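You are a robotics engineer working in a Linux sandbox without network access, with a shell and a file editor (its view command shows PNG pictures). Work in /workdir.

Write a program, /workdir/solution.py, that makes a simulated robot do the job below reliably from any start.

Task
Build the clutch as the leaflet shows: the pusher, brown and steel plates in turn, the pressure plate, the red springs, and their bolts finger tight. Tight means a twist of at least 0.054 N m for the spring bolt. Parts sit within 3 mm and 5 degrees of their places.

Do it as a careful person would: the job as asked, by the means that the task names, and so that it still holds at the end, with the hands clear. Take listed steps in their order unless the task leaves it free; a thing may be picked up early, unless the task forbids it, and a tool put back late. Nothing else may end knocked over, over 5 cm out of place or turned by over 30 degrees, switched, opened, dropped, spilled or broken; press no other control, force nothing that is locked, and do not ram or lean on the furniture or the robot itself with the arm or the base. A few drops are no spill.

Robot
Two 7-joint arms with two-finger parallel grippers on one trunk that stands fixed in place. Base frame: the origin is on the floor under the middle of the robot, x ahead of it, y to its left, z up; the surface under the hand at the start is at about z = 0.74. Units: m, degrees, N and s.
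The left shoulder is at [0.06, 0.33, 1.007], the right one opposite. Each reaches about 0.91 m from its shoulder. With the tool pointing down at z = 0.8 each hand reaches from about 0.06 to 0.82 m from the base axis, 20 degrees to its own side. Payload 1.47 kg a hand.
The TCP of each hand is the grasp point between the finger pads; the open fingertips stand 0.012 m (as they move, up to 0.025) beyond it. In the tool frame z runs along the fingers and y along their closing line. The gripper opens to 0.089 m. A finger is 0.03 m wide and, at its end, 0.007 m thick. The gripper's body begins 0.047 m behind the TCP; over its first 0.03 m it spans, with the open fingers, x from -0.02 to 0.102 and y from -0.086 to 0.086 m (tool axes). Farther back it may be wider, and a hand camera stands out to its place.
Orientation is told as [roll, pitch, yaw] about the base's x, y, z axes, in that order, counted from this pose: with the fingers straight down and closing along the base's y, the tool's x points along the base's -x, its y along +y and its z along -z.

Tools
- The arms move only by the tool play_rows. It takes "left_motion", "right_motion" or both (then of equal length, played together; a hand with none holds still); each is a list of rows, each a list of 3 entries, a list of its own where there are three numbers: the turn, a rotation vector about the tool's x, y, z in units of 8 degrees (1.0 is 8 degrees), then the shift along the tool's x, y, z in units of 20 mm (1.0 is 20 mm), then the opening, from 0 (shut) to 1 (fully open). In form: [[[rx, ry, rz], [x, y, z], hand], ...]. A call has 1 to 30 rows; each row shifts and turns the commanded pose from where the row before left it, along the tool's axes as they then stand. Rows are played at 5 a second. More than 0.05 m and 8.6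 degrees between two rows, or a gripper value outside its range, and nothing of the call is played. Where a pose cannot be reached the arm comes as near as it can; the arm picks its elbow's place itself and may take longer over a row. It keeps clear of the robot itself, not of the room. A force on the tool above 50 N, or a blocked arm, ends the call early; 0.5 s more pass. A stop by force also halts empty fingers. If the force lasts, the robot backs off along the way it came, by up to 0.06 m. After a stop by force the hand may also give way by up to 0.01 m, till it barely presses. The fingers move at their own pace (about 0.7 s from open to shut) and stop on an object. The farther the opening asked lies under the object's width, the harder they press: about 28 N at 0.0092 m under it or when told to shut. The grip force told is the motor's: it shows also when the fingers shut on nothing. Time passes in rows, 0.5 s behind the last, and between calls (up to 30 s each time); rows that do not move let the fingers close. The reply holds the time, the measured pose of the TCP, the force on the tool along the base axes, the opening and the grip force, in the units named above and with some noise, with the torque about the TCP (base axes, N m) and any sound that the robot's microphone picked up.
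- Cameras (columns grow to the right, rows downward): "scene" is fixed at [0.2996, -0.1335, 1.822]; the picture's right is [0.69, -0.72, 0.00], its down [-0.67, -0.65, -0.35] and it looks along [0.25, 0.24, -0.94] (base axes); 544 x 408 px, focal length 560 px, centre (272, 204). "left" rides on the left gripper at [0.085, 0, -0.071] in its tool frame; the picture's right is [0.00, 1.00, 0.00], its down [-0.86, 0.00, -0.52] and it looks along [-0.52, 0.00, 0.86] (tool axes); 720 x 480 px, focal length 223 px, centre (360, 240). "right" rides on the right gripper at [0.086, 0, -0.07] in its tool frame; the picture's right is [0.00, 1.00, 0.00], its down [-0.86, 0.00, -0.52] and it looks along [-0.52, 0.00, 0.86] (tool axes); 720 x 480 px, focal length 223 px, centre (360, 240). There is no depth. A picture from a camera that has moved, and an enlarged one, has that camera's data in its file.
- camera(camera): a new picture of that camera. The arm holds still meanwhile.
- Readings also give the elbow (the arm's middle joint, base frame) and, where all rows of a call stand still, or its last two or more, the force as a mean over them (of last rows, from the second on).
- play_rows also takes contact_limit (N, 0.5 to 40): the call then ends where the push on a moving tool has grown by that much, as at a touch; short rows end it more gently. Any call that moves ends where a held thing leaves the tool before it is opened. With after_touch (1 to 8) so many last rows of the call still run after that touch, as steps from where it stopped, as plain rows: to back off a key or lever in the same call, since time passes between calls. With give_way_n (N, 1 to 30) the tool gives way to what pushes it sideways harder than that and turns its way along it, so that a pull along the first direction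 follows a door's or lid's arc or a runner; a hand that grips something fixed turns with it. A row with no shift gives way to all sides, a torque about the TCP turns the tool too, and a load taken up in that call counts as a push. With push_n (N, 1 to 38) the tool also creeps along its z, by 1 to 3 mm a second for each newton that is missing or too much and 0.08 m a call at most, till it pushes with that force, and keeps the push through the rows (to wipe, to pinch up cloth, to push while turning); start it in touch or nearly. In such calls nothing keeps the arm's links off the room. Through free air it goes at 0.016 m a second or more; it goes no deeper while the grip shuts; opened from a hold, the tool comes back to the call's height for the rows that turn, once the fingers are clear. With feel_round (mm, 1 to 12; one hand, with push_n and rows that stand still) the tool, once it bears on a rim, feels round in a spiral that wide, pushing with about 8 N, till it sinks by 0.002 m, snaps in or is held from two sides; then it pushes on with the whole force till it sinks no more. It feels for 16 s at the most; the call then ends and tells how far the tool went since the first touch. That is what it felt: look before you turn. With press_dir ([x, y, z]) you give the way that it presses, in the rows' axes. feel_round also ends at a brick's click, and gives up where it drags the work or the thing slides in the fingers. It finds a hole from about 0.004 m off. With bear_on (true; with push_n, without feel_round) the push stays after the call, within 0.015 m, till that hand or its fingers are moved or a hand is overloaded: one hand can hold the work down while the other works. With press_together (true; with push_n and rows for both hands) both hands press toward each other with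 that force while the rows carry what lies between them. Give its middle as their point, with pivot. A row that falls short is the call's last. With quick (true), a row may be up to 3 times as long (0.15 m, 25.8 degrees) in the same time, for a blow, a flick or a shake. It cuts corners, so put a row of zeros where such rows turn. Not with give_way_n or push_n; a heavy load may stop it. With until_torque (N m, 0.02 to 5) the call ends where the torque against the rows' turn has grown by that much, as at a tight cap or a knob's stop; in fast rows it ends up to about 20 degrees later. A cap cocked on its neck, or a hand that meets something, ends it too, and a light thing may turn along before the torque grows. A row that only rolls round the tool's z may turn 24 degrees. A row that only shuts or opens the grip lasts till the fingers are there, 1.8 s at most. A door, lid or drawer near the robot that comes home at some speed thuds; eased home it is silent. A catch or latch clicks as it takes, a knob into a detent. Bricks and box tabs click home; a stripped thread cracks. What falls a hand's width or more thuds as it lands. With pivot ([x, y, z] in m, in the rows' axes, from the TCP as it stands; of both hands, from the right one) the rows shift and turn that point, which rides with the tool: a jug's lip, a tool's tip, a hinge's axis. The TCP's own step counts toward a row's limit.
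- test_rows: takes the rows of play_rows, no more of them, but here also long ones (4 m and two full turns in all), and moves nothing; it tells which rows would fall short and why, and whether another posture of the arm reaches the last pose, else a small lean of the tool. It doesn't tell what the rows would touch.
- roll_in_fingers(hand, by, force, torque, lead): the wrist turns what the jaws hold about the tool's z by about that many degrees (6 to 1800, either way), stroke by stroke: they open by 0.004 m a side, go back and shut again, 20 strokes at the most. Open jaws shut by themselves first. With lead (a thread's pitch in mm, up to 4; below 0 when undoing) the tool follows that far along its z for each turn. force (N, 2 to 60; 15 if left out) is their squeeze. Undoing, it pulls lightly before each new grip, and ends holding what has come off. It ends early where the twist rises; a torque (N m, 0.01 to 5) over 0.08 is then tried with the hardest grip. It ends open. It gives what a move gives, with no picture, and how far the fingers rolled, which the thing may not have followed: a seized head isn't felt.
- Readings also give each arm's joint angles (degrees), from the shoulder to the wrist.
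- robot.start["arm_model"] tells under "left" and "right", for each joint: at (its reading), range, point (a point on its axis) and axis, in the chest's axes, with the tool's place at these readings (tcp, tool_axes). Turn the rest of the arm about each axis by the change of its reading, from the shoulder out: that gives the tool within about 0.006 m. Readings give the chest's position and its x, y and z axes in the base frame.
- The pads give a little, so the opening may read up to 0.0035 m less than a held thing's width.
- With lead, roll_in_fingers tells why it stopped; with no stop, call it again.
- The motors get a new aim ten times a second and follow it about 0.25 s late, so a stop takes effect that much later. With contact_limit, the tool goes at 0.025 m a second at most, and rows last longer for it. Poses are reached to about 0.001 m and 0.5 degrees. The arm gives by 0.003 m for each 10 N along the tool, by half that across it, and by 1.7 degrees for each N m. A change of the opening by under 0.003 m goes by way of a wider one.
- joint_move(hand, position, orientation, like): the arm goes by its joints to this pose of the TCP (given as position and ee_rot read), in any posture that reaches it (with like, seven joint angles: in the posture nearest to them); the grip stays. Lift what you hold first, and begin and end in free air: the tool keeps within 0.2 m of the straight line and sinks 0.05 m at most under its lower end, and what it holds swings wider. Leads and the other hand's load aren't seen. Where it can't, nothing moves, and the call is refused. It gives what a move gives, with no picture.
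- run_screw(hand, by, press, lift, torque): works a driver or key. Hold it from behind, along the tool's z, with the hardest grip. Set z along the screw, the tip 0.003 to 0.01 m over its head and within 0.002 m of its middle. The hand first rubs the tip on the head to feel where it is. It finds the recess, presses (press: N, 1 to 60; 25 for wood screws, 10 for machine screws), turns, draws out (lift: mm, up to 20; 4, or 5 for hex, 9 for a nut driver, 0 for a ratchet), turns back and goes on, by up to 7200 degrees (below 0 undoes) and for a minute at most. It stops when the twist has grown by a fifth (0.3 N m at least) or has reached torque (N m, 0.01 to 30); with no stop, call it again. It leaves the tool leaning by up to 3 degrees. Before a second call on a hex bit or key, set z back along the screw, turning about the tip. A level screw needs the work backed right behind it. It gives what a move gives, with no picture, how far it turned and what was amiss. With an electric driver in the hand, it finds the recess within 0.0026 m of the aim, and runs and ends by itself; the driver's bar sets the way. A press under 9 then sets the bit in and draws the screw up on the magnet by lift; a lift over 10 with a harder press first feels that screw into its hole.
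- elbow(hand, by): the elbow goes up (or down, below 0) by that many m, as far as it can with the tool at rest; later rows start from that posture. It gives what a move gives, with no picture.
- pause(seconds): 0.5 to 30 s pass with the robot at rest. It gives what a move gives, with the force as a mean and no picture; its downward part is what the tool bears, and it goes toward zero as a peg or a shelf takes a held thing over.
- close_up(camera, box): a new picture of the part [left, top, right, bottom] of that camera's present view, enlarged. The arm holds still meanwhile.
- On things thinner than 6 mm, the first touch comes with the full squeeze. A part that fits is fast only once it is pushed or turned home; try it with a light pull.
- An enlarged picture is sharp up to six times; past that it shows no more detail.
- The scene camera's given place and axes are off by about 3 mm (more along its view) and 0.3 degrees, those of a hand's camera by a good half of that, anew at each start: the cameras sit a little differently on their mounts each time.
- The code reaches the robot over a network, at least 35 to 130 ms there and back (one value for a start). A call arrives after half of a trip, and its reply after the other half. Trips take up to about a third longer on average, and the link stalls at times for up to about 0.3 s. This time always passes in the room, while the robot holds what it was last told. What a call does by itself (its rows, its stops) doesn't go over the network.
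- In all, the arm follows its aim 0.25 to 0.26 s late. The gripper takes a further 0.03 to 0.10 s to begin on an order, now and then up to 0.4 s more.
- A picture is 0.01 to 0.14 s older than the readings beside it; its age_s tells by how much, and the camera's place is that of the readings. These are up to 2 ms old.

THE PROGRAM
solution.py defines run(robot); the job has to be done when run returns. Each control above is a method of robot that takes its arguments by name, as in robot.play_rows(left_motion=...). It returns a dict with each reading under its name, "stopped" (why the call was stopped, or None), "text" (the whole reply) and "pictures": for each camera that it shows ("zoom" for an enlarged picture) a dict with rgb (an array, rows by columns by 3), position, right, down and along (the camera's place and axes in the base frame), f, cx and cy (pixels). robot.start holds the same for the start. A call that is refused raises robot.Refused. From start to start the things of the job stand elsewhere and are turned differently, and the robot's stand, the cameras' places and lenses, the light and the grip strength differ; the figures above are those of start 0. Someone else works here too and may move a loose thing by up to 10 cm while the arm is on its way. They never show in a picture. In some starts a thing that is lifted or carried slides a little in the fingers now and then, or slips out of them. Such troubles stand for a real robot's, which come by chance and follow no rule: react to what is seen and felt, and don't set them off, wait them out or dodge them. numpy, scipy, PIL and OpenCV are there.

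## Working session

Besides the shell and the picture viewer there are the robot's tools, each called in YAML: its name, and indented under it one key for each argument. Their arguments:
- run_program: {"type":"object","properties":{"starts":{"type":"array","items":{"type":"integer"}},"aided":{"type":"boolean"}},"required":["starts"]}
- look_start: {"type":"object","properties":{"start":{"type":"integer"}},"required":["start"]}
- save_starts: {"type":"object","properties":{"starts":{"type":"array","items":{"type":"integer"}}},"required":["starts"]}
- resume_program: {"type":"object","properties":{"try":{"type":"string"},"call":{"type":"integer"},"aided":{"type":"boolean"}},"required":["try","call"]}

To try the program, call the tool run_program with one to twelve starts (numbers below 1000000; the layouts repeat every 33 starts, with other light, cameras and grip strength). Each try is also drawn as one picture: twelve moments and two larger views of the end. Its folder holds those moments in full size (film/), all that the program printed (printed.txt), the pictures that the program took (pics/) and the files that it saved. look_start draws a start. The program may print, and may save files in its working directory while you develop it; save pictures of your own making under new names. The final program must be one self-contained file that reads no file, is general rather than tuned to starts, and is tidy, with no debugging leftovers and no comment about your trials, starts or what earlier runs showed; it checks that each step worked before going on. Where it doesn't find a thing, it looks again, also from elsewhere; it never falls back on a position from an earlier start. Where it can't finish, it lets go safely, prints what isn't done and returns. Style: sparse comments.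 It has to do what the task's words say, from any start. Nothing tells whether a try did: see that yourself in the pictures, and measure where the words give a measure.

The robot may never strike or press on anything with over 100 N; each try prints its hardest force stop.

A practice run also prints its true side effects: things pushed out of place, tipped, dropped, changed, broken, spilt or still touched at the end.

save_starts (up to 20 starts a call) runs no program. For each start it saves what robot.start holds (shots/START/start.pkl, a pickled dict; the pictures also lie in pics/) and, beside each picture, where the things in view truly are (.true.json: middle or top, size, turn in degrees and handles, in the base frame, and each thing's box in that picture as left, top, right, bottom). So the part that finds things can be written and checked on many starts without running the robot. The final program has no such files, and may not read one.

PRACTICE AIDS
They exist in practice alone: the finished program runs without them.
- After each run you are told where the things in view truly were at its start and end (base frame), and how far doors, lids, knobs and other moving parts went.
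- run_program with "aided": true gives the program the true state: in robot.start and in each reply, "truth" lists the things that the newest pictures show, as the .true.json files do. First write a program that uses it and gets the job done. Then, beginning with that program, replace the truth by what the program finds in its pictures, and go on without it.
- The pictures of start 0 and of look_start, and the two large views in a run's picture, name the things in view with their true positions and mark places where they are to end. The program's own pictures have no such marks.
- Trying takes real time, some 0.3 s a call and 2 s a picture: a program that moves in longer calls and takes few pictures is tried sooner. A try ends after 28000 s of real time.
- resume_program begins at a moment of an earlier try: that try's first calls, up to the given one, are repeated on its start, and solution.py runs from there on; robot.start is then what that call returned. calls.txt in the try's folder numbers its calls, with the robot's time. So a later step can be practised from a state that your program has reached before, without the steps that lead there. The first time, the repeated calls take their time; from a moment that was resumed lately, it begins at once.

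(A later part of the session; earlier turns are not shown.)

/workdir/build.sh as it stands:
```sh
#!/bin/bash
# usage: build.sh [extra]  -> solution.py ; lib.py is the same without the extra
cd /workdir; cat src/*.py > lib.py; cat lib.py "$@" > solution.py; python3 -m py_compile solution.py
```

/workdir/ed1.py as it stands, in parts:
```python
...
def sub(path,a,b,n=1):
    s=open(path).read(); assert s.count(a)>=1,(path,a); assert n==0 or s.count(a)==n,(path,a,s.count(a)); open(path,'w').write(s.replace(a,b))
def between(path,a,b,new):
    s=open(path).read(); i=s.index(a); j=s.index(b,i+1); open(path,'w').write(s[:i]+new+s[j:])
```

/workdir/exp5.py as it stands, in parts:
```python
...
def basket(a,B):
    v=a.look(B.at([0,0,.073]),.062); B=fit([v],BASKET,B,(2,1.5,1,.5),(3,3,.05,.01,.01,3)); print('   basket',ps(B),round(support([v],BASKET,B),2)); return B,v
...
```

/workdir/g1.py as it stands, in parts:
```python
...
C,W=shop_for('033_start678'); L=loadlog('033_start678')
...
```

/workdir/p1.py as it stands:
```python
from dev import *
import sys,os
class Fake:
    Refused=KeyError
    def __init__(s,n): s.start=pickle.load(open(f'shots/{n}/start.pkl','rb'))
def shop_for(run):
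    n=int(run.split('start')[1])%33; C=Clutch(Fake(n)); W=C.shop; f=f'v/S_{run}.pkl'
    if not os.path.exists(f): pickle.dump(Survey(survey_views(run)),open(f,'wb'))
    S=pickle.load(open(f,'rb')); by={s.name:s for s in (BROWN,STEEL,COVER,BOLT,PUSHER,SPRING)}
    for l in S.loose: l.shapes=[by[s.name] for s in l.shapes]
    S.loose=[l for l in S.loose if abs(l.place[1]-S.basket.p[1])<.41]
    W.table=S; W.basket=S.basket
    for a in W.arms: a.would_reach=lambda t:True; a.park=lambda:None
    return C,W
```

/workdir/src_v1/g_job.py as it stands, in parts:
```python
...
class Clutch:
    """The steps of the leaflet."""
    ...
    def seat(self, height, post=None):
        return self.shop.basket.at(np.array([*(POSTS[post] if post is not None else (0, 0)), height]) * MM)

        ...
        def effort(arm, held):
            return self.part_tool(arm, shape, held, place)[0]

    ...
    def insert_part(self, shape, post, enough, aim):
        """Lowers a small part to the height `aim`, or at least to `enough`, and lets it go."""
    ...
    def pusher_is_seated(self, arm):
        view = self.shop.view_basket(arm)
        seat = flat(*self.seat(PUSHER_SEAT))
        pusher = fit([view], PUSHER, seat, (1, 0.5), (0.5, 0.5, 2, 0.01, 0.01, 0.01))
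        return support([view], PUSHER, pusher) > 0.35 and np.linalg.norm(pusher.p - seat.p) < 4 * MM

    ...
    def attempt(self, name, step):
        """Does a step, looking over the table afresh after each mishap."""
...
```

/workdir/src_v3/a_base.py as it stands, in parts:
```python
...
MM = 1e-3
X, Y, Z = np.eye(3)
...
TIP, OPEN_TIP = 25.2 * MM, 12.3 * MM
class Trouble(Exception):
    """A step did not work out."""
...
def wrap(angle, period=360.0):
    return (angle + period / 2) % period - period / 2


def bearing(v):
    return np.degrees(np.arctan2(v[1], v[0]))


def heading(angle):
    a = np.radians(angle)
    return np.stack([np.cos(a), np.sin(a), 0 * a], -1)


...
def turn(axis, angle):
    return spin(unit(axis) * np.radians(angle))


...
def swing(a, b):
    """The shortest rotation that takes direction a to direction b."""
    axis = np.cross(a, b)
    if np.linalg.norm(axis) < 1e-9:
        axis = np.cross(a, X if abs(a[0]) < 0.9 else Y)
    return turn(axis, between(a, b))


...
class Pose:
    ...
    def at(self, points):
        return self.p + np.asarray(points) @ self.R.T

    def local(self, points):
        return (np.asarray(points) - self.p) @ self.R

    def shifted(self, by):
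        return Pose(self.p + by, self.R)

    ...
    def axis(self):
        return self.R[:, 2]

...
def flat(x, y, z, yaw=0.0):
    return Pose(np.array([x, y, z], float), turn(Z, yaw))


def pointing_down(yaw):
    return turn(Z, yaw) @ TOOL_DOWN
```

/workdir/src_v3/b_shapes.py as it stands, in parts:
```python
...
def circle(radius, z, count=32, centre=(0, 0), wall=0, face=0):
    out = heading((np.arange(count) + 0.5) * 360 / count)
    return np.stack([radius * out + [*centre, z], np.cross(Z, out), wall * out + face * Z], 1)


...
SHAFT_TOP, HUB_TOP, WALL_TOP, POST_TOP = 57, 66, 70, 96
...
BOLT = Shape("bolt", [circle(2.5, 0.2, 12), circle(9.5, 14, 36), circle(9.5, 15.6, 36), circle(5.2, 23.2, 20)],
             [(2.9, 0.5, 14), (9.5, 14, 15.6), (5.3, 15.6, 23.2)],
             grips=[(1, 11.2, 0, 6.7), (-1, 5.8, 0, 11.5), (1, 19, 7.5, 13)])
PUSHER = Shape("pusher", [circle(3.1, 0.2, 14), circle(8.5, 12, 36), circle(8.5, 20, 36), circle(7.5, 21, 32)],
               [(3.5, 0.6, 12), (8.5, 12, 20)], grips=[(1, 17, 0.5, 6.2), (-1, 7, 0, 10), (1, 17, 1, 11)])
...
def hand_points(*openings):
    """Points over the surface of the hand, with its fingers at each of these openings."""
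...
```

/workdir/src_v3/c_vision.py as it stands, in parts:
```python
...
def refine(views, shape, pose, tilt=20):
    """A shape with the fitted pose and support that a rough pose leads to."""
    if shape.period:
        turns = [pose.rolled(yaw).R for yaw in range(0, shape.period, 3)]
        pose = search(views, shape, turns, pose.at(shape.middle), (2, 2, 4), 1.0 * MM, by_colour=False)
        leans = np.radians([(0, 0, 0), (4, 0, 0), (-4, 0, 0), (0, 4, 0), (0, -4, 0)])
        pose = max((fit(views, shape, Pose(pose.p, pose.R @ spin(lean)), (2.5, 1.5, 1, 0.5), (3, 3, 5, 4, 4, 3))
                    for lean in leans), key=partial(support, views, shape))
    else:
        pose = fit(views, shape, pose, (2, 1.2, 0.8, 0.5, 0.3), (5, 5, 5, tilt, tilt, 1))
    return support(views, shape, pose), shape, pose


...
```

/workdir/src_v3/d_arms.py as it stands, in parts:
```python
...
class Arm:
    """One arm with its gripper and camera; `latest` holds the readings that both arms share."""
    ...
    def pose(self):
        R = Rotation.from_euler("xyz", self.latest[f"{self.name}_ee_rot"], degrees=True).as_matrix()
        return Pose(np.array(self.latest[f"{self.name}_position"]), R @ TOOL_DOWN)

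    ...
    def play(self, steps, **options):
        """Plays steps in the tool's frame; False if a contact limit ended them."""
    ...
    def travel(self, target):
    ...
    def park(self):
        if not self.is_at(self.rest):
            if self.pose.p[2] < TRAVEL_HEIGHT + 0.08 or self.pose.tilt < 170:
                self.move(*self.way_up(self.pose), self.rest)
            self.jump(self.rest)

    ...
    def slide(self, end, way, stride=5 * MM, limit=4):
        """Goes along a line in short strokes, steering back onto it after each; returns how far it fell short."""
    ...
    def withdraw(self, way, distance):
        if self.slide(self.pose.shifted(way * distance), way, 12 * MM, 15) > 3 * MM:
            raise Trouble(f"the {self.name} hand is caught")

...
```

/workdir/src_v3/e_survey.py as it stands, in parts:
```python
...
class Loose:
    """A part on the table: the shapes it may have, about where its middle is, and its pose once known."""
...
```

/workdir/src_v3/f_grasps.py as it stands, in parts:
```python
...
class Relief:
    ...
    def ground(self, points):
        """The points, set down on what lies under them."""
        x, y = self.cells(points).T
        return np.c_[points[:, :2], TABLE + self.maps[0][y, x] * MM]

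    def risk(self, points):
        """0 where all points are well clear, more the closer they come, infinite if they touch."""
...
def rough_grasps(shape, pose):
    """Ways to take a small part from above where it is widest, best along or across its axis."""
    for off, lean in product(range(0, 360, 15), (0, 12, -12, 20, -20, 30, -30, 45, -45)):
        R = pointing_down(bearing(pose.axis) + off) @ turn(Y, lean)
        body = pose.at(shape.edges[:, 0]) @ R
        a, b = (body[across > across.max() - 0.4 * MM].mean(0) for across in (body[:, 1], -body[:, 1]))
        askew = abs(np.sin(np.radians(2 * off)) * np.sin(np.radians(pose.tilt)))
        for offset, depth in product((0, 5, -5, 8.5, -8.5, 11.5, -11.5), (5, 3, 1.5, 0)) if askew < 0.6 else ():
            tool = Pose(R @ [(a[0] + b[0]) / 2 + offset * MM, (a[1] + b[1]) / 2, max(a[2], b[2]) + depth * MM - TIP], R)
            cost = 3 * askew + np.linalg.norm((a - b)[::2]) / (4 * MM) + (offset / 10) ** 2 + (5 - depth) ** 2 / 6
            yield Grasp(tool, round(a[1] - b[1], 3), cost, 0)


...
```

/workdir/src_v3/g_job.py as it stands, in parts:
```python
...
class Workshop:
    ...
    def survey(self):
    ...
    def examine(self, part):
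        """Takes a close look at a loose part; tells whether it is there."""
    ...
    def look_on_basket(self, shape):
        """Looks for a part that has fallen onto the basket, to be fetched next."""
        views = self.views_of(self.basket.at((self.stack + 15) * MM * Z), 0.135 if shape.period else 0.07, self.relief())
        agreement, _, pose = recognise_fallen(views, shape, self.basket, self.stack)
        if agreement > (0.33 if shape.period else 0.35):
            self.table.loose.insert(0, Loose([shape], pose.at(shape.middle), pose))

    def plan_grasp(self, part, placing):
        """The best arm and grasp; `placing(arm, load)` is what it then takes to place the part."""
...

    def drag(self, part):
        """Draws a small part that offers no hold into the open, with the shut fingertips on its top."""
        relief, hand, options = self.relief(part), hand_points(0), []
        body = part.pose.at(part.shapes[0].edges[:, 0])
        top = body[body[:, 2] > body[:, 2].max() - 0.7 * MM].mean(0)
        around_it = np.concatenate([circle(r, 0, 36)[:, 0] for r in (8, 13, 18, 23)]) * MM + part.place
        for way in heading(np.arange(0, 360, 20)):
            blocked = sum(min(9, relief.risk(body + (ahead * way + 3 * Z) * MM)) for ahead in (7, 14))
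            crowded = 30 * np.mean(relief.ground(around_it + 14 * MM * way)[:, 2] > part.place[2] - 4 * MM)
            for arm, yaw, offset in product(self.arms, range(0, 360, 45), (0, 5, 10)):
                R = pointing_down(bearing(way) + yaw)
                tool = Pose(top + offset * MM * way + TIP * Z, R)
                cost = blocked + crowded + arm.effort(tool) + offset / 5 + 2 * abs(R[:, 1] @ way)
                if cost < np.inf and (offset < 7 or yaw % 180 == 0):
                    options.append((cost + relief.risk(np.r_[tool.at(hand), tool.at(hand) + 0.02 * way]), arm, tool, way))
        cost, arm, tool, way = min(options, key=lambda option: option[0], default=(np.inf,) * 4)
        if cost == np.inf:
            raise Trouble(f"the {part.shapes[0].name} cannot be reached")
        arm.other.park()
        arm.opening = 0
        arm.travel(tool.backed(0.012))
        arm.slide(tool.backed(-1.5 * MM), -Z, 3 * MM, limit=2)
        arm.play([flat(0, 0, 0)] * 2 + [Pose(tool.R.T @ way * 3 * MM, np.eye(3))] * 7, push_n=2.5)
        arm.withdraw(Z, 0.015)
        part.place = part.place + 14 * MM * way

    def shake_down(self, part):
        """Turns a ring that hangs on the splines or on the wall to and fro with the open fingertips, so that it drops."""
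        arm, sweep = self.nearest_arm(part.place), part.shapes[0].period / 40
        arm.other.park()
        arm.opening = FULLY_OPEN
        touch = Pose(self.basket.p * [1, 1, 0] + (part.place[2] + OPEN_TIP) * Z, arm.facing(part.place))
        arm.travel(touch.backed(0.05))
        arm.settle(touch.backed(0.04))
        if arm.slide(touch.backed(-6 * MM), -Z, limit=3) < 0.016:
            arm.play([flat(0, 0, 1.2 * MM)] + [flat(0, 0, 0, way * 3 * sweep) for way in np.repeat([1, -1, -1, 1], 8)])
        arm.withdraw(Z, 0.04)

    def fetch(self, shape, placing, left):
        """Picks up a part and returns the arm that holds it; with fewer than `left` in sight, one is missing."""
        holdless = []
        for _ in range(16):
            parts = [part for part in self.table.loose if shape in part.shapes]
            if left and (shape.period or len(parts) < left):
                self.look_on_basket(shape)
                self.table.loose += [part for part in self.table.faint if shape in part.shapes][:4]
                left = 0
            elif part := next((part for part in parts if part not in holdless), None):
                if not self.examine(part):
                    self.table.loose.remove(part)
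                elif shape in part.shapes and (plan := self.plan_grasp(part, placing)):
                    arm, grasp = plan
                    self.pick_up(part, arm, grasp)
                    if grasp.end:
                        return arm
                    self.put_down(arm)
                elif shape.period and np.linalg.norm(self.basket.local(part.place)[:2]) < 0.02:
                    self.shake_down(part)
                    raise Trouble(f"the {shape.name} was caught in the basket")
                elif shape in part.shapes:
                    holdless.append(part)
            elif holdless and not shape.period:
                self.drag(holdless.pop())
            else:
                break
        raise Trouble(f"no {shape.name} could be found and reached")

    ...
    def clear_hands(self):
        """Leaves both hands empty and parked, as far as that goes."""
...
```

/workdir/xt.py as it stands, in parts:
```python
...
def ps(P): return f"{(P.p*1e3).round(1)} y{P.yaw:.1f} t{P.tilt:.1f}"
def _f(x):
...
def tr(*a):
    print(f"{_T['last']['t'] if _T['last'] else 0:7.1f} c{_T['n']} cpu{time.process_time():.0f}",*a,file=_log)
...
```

```bash
cd /workdir; cat > e.py <<'EOF'
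from ed1 import *
between('src/g_job.py','    def drag(self, part):','    def shake_down','''    def drag(self, part):
        """Rakes a small part that offers no hold into the open with an edge of the shut fingertips."""
        relief, hand, options = self.relief(part), hand_points(0), []
        body = part.pose.at(part.shapes[0].edges[:, 0])
        top = body[body[:, 2] > body[:, 2].max() - 0.7 * MM].mean(0)
        around_it = np.concatenate([circle(r, 0, 36)[:, 0] for r in (8, 13, 18, 23)]) * MM + part.place
        for way in heading(np.arange(0, 360, 20)):
            blocked = sum(min(9, relief.risk(body + (ahead * way + 3 * Z) * MM)) for ahead in (7, 14))
            crowded = 30 * np.mean(relief.ground(around_it + 16 * MM * way)[:, 2] > part.place[2] - 4 * MM)
            for arm, yaw, lean in product(self.arms, range(0, 360, 90), (10, 25, 40, 55)):
                R = turn(np.cross(Z, way), lean) @ pointing_down(bearing(way) + yaw)
                edge = np.r_[np.sign((way @ R)[:2].round(1)) * [15 * MM, 7 * MM], TIP]
                tool = Pose(top - 1.5 * MM * way - R @ edge, R)
                if arm.effort(tool) < np.inf:
                    swept = np.concatenate([tool.at(hand) + (ahead * way - 3 * Z) * MM for ahead in (0, 10, 20)])
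                    options.append((blocked + crowded + arm.effort(tool) + relief.risk(swept), arm, tool, way))
        cost, arm, tool, way = min(options, key=lambda option: option[0], default=(np.inf,) * 4)
        if cost == np.inf:
            raise Trouble(f"the {part.shapes[0].name} cannot be reached")
        arm.other.park()
        arm.opening = 0
        arm.travel(tool.shifted(0.012 * Z))
        arm.slide(tool.shifted(-3 * MM * Z), -Z, 3 * MM, limit=2)
        arm.play([Pose(tool.R.T @ way * 2.5 * MM, np.eye(3))] * 8, push_n=2.5, press_dir=(-tool.R[2]).tolist())
        arm.withdraw(Z, 0.025)
        part.place = part.place + 14 * MM * way

''')
between('src/g_job.py','    def fetch(self, shape, placing, left):','                if not self.examine(part):','''    def in_sight(self, shape):
        """How many parts of a kind are about; a plate counts only where it is seen to lie flat."""
        return sum(not shape.period or self.examine(part) and part.pose.tilt < 10
                   for part in self.table.loose if shape in part.shapes)

    def fetch(self, shape, placing, left):
        """Picks up a part and returns the arm that holds it; with fewer than `left` in sight, one is missing."""
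        if left and self.in_sight(shape) < left:
            self.look_on_basket(shape)
            self.table.loose += [part for part in self.table.faint if shape in part.shapes][:4]
        holdless = []
        for _ in range(16):
            if part := next((part for part in self.table.loose if shape in part.shapes and part not in holdless), None):
''')
sub('src/f_grasps.py','(5, 3, 1.5, 0))','(5, 3, 1.5))')
sub('src/c_vision.py','''        if shape.period:
            return np.linalg.norm(basket.local(pose.p) / MM - (stack - 7) * Z) > 11
''','''        if shape.period:
            x, y, z = basket.local(pose.at(shape.edges[:, 0])).T / MM
            floor = np.where((np.abs(x) < 78) & (np.abs(y) < 68), 11, 0)
            return (z > floor - 7).all() and np.linalg.norm(basket.local(pose.p) / MM - (stack - 7) * Z) > 11
''')
EOF
python3 e.py
cat > x11.py <<'EOF'


# ---- dev: pusher variants, plans for all small parts, forced drags
_rel=Arm.release
def run(robot):
    C=Clutch(robot); shop=C.shop
    C.attempt('survey',C.prepare,0)
    k=int(shop.arms[0].lens['f']*1000)%2; up=(4,8)[k]; tr('VARIANT',up)
    def rel(self,gap):
        load=self.load
        def show(w):
            P=self.pose@load.pose; T=self.pose; d=P.p-C.seat(0)
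            tr('PUSH',w,self.name,'tip in tool axes',(d@T.R*1e3).round(2),'axis',np.degrees(P.axis@T.R)[:2].round(2),np.degrees(Z@T.R)[:2].round(2),'held',(load.pose.p*1e3).round(1),'yaw',round(wrap(T.yaw-shop.basket.yaw,90),1),'off',(d*1e3).round(2),'w',round(self.width*1e3,1),self.latest[self.name+'_wrist_force'])
        if gap==1.6*MM: show('before')
        _rel(self,gap)
        if gap==1.6*MM: show('after')
    Arm.release=rel
    def pusher(left):
        if not (left and C.pusher_is_seated(C.near_arm)):
            if not C.pusher_is_seated(C.insert_part(PUSHER,left,None,SHAFT_TOP+up+3,SHAFT_TOP+up)): raise Trouble('pusher not seated')
    def few(name,step,left,n=2):
        for tried in range(n):
            try:
                if tried: shop.survey()
                step(left if tried else 0); return True
            except Trouble as e: print(name,e); shop.clear_hands()
    print('pusher',up,few('pusher',pusher,1))
    hard=[]
    for part in [p for p in shop.table.loose if not p.shapes[0].period]:
        try:
            if shop.examine(part):
                plan=shop.plan_grasp(part,partial(C.placing,C.seat(POST_TOP+55,0)))
                if not plan or not plan[1].end: hard.append(part)
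        except Trouble as e: print('plan',e); shop.clear_hands()
    print('parts',[p.shapes[0].name[:3] for p in shop.table.loose if not p.shapes[0].period],'hard',[_f(p) for p in hard])
    for part in hard[:2]:
        try:
            a=part.place; shop.drag(part); ok=shop.examine(part); plan=ok and shop.plan_grasp(part,partial(C.placing,C.seat(POST_TOP+55,0)))
            print('dragged',part.shapes[0].name,ok,((part.place-a)*1e3).round(),_f(plan))
        except Trouble as e: print('drag',e); shop.clear_hands()
    shop.clear_hands()
EOF
./build.sh xt.py x11.py; cat >> g1.py <<'EOF'
    class Stop(Exception): pass
    def tv(t,a=None): print('   drag',ps(t),t.axis.round(2)); raise Stop
    for a in W.arms: a.travel=tv
    if ns[0]==222: W.table.leaflets=[lf.shifted(.0065*X)]
    t0=time.time()
    try: W.drag(part)
    except Stop: print(time.time()-t0)
EOF
python3 g1.py | grep -v "^  nl\|^   \["; cat f2.py
```

```text
['[783.4   6.  740. ] yaw -0.4 tilt 0.0'] ['[682.  59. 740.] yaw -0.4 tilt 0.0']
[787.9 -16.8 757.6] yaw -132.1 tilt 124.9 [-0.76 -0.31 -0.57]
 gap to leaflet 1.1 low 0.1
from f1 import *
import lib
cv2.setNumThreads(1)
k=int(sys.argv[1]); shape=COVER if k==2 else BROWN
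for s,B,V,T in cases(k):
    found=[]; bo=lib.best_of
    def b(f): found.extend(f); return bo(f)
    lib.best_of=b; t0=time.time(); a,_,P=recognise_fallen(V,shape,B,43.5); lib.best_of=bo
    print(s,[(t['centre'],t.get('tilt')) for t in T],round(time.time()-t0))
    for a,_,P in sorted(found,key=lambda o:-o[0])[:4]:
        sh=np.mean([v.share('brown',P.at(circle(49.5,3,90)[:,0]*MM)) for v in V])
        print(f'     {a:.2f} share {sh:.2f}',(P.at(shape.middle)*1e3).round(),round(P.tilt),flush=True)Traceback (most recent call last):
  File "/workdir/g1.py", line 29, in <module>
    try: W.drag(part)
         ~~~~~~^^^^^^
  File "/workdir/lib.py", line 1298, in drag
    raise Trouble(f"the {part.shapes[0].name} cannot be reached")
lib.Trouble: the bolt cannot be reached
```

```bash
cd /workdir; cat > g2.py <<'EOF'
from p1 import *
C,W=shop_for('033_start678'); W.table.loose=[]
P=Pose(np.array([787.9,-16.8,757.6])*MM,swing(Z,np.array([-.76,-.31,-.57])))
part=Loose([BOLT],P.at(BOLT.middle),P); relief=W.relief(part); hand=hand_points(0)
body=P.at(BOLT.edges[:,0]); top=body[body[:,2]>body[:,2].max()-.7*MM].mean(0); print(top)
for a in (180,200,160):
  way=heading(a)
  for arm,yaw,lean in product(W.arms[1:],range(0,360,90),(10,25,40,55)):
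    R=turn(np.cross(Z,way),lean)@pointing_down(bearing(way)+yaw)
    edge=np.r_[np.sign((way@R)[:2].round(1))*[15*MM,7*MM],TIP]
    tool=Pose(top-1.5*MM*way-R@edge,R)
    if arm.effort(tool)<np.inf: print(a,yaw,lean,ps(tool),round(arm.effort(tool),1),[relief.risk(tool.at(hand)+(ah*way-3*Z)*MM) for ah in (0,10,20)])
EOF
python3 g2.py
```

```text
[ 0.78666253 -0.01761252  0.75934123]
180 0 40 [783.5 -17.6 788.3] yaw -0.0 tilt 140.0 0.7 [inf, 7.0, 0.15]
180 0 55 [776.1 -17.6 786.1] yaw -0.0 tilt 125.0 0.8 [inf, 0.15, 0.0]
180 90 25 [783.9 -17.6 785.1] yaw 90.0 tilt 155.0 1.5 [inf, 2.2, 0.0]
180 90 40 [777.3 -17.6 783.1] yaw 90.0 tilt 140.0 1.0 [inf, 0.5, 0.0]
180 90 55 [771.5 -17.6 779.5] yaw 90.0 tilt 125.0 1.2 [inf, inf, 0.5]
180 180 40 [783.5 -17.6 788.3] yaw 180.0 tilt 140.0 3.1 [inf, 7.0, 0.15]
180 180 55 [776.1 -17.6 786.1] yaw 180.0 tilt 125.0 3.2 [inf, inf, inf]
180 270 25 [783.9 -17.6 785.1] yaw -90.0 tilt 155.0 2.3 [inf, 2.2, 0.0]
180 270 40 [777.3 -17.6 783.1] yaw -90.0 tilt 140.0 1.8 [inf, 0.5, 0.0]
180 270 55 [771.5 -17.6 779.5] yaw -90.0 tilt 125.0 2.0 [inf, inf, 0.5]
200 0 25 [790.8 -16.1 788.5] yaw 20.0 tilt 155.0 1.0 [inf, inf, 7.0]
200 0 40 [783.6 -18.7 788.3] yaw 20.0 tilt 140.0 0.5 [inf, inf, 0.5]
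200 0 55 [776.8 -21.2 786.1] yaw 20.0 tilt 125.0 0.7 [inf, 0.5, 0.0]
200 90 25 [784.  -18.6 785.1] yaw 110.0 tilt 155.0 1.6 [inf, inf, 0.5]
200 90 40 [777.9 -20.8 783.1] yaw 110.0 tilt 140.0 1.2 [inf, 2.2, 0.15]
200 90 55 [772.4 -22.8 779.5] yaw 110.0 tilt 125.0 1.5 [inf, 1.2, 0.15]
200 270 25 [784.  -18.6 785.1] yaw -70.0 tilt 155.0 1.7 [inf, inf, 0.5]
200 270 40 [777.9 -20.8 783.1] yaw -70.0 tilt 140.0 1.3 [inf, 2.2, 0.15]
200 270 55 [772.4 -22.8 779.5] yaw -70.0 tilt 125.0 1.6 [inf, 1.2, 0.15]
160 0 40 [783.6 -16.5 788.3] yaw -20.0 tilt 140.0 1.2 [inf, inf, 0.5]
160 0 55 [776.8 -14.  786.1] yaw -20.0 tilt 125.0 1.2 [inf, 0.5, 0.0]
160 90 40 [777.9 -14.4 783.1] yaw 70.0 tilt 140.0 1.2 [inf, 2.2, 0.15]
160 90 55 [772.4 -12.4 779.5] yaw 70.0 tilt 125.0 1.2 [inf, inf, inf]
160 180 40 [783.6 -16.5 788.3] yaw 160.0 tilt 140.0 2.9 [inf, inf, 4.0]
160 180 55 [776.8 -14.  786.1] yaw 160.0 tilt 125.0 2.9 [inf, inf, inf]
160 270 40 [777.9 -14.4 783.1] yaw -110.0 tilt 140.0 2.8 [inf, 2.2, 0.15]
160 270 55 [772.4 -12.4 779.5] yaw -110.0 tilt 125.0 2.8 [inf, inf, inf]
```

```bash
cd /workdir; cat > e.py <<'EOF'
from ed1 import *
sub('src/g_job.py','''        top = body[body[:, 2] > body[:, 2].max() - 0.7 * MM].mean(0)
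        around_it''','''        around_it''')
sub('src/g_job.py','''            for arm, yaw, lean in product(self.arms, range(0, 360, 90), (10, 25, 40, 55)):
''','''            tops = [points[points[:, 2] > points[:, 2].max() - 0.7 * MM].mean(0)
                    for points in (body, body[(body - part.place) @ way > 0])]
            for top, arm, yaw, lean in product(tops, self.arms, range(0, 360, 90), (10, 25, 40, 55)):
''')
sub('src/g_job.py','''options.append((blocked + crowded + arm.effort(tool) + relief.risk(swept), arm, tool, way))''','''cost = blocked + crowded + (top - part.place) @ way / (10 * MM) + relief.risk(swept)
                    options.append((cost + arm.effort(tool), arm, tool, way))''')
EOF
python3 e.py; ./build.sh xt.py x11.py; python3 g1.py | grep -v "^  nl\|^   \["; (timeout 560 python3 f2.py 0 > v/f0.txt &  timeout 560 python3 f2.py 2 > v/f2.txt; wait); grep -A1 "^3" v/f0.txt v/f2.txt | grep -v "^--" | cut -c1-150
```

```text
['[783.4   6.  740. ] yaw -0.4 tilt 0.0'] ['[682.  59. 740.] yaw -0.4 tilt 0.0']
[787.9 -16.8 757.6] yaw -132.1 tilt 124.9 [-0.76 -0.31 -0.57]
 gap to leaflet 1.1 low 0.1
   drag [761.9 -23.2 795.9] yaw -0.0 tilt 125.0 [ 0.82 -0.   -0.57]
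0.3409264087677002
[794.2 -10.7 755.4] yaw -76.6 tilt 117.3 [-0.7  -0.55 -0.46]
 gap to leaflet -5.5 low -0.2
   drag [775.1 -17.4 796. ] yaw -0.0 tilt 125.0 [ 0.82 -0.   -0.57]
0.3629109859466553
v/f0.txt:300 [([0.434, 0.099, 0.781], 36)] 31
v/f0.txt-     0.64 share 0.72 [434.  99. 783.] 36
v/f0.txt:305 [([0.482, 0.01, 0.803], 36)] 30
v/f0.txt-     0.64 share 0.63 [481.  10. 805.] 35
v/f0.txt:310 [([0.487, -0.06, 0.786], 48)] 30
v/f0.txt-     0.38 share 0.64 [487. -60. 787.] 47
v/f0.txt:315 [([0.485, 0.025, 0.79], 38)] 30
v/f0.txt-     0.58 share 0.72 [484.  25. 792.] 38
v/f0.txt:320 [([0.515, 0.046, 0.815], 26)] 29
v/f0.txt-     0.55 share 0.73 [515.  46. 816.] 25
v/f0.txt:325 [([0.448, 0.05, 0.781], 41)] 27
v/f0.txt-     0.63 share 0.61 [448.  50. 782.] 41
v/f0.txt:330 [([0.387, 0.106, 0.783], 44)] 28
v/f0.txt-     0.64 share 0.68 [387. 105. 784.] 44
v/f2.txt:300 [([0.505, 0.107, 0.789], 37)] 54
v/f2.txt-     0.67 share 0.00 [505. 107. 788.] 37
v/f2.txt:305 [([0.51, 0.094, 0.788], 51)] 54
v/f2.txt-     0.60 share 0.00 [510.  94. 787.] 51
v/f2.txt:310 [([0.414, 0.029, 0.784], 44)] 52
v/f2.txt-     0.64 share 0.00 [414.  29. 784.] 44
v/f2.txt:320 [([0.451, 0.024, 0.786], 47)] 51
v/f2.txt-     0.65 share 0.00 [451.  24. 786.] 47
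v/f2.txt:325 [([0.502, 0.072, 0.847], 1)] 48
v/f2.txt-     0.69 share 0.00 [502.  72. 847.] 1
v/f2.txt:330 [([0.419, 0.196, 0.786], 47)] 48
v/f2.txt-     0.61 share 0.00 [420. 196. 787.] 48
```

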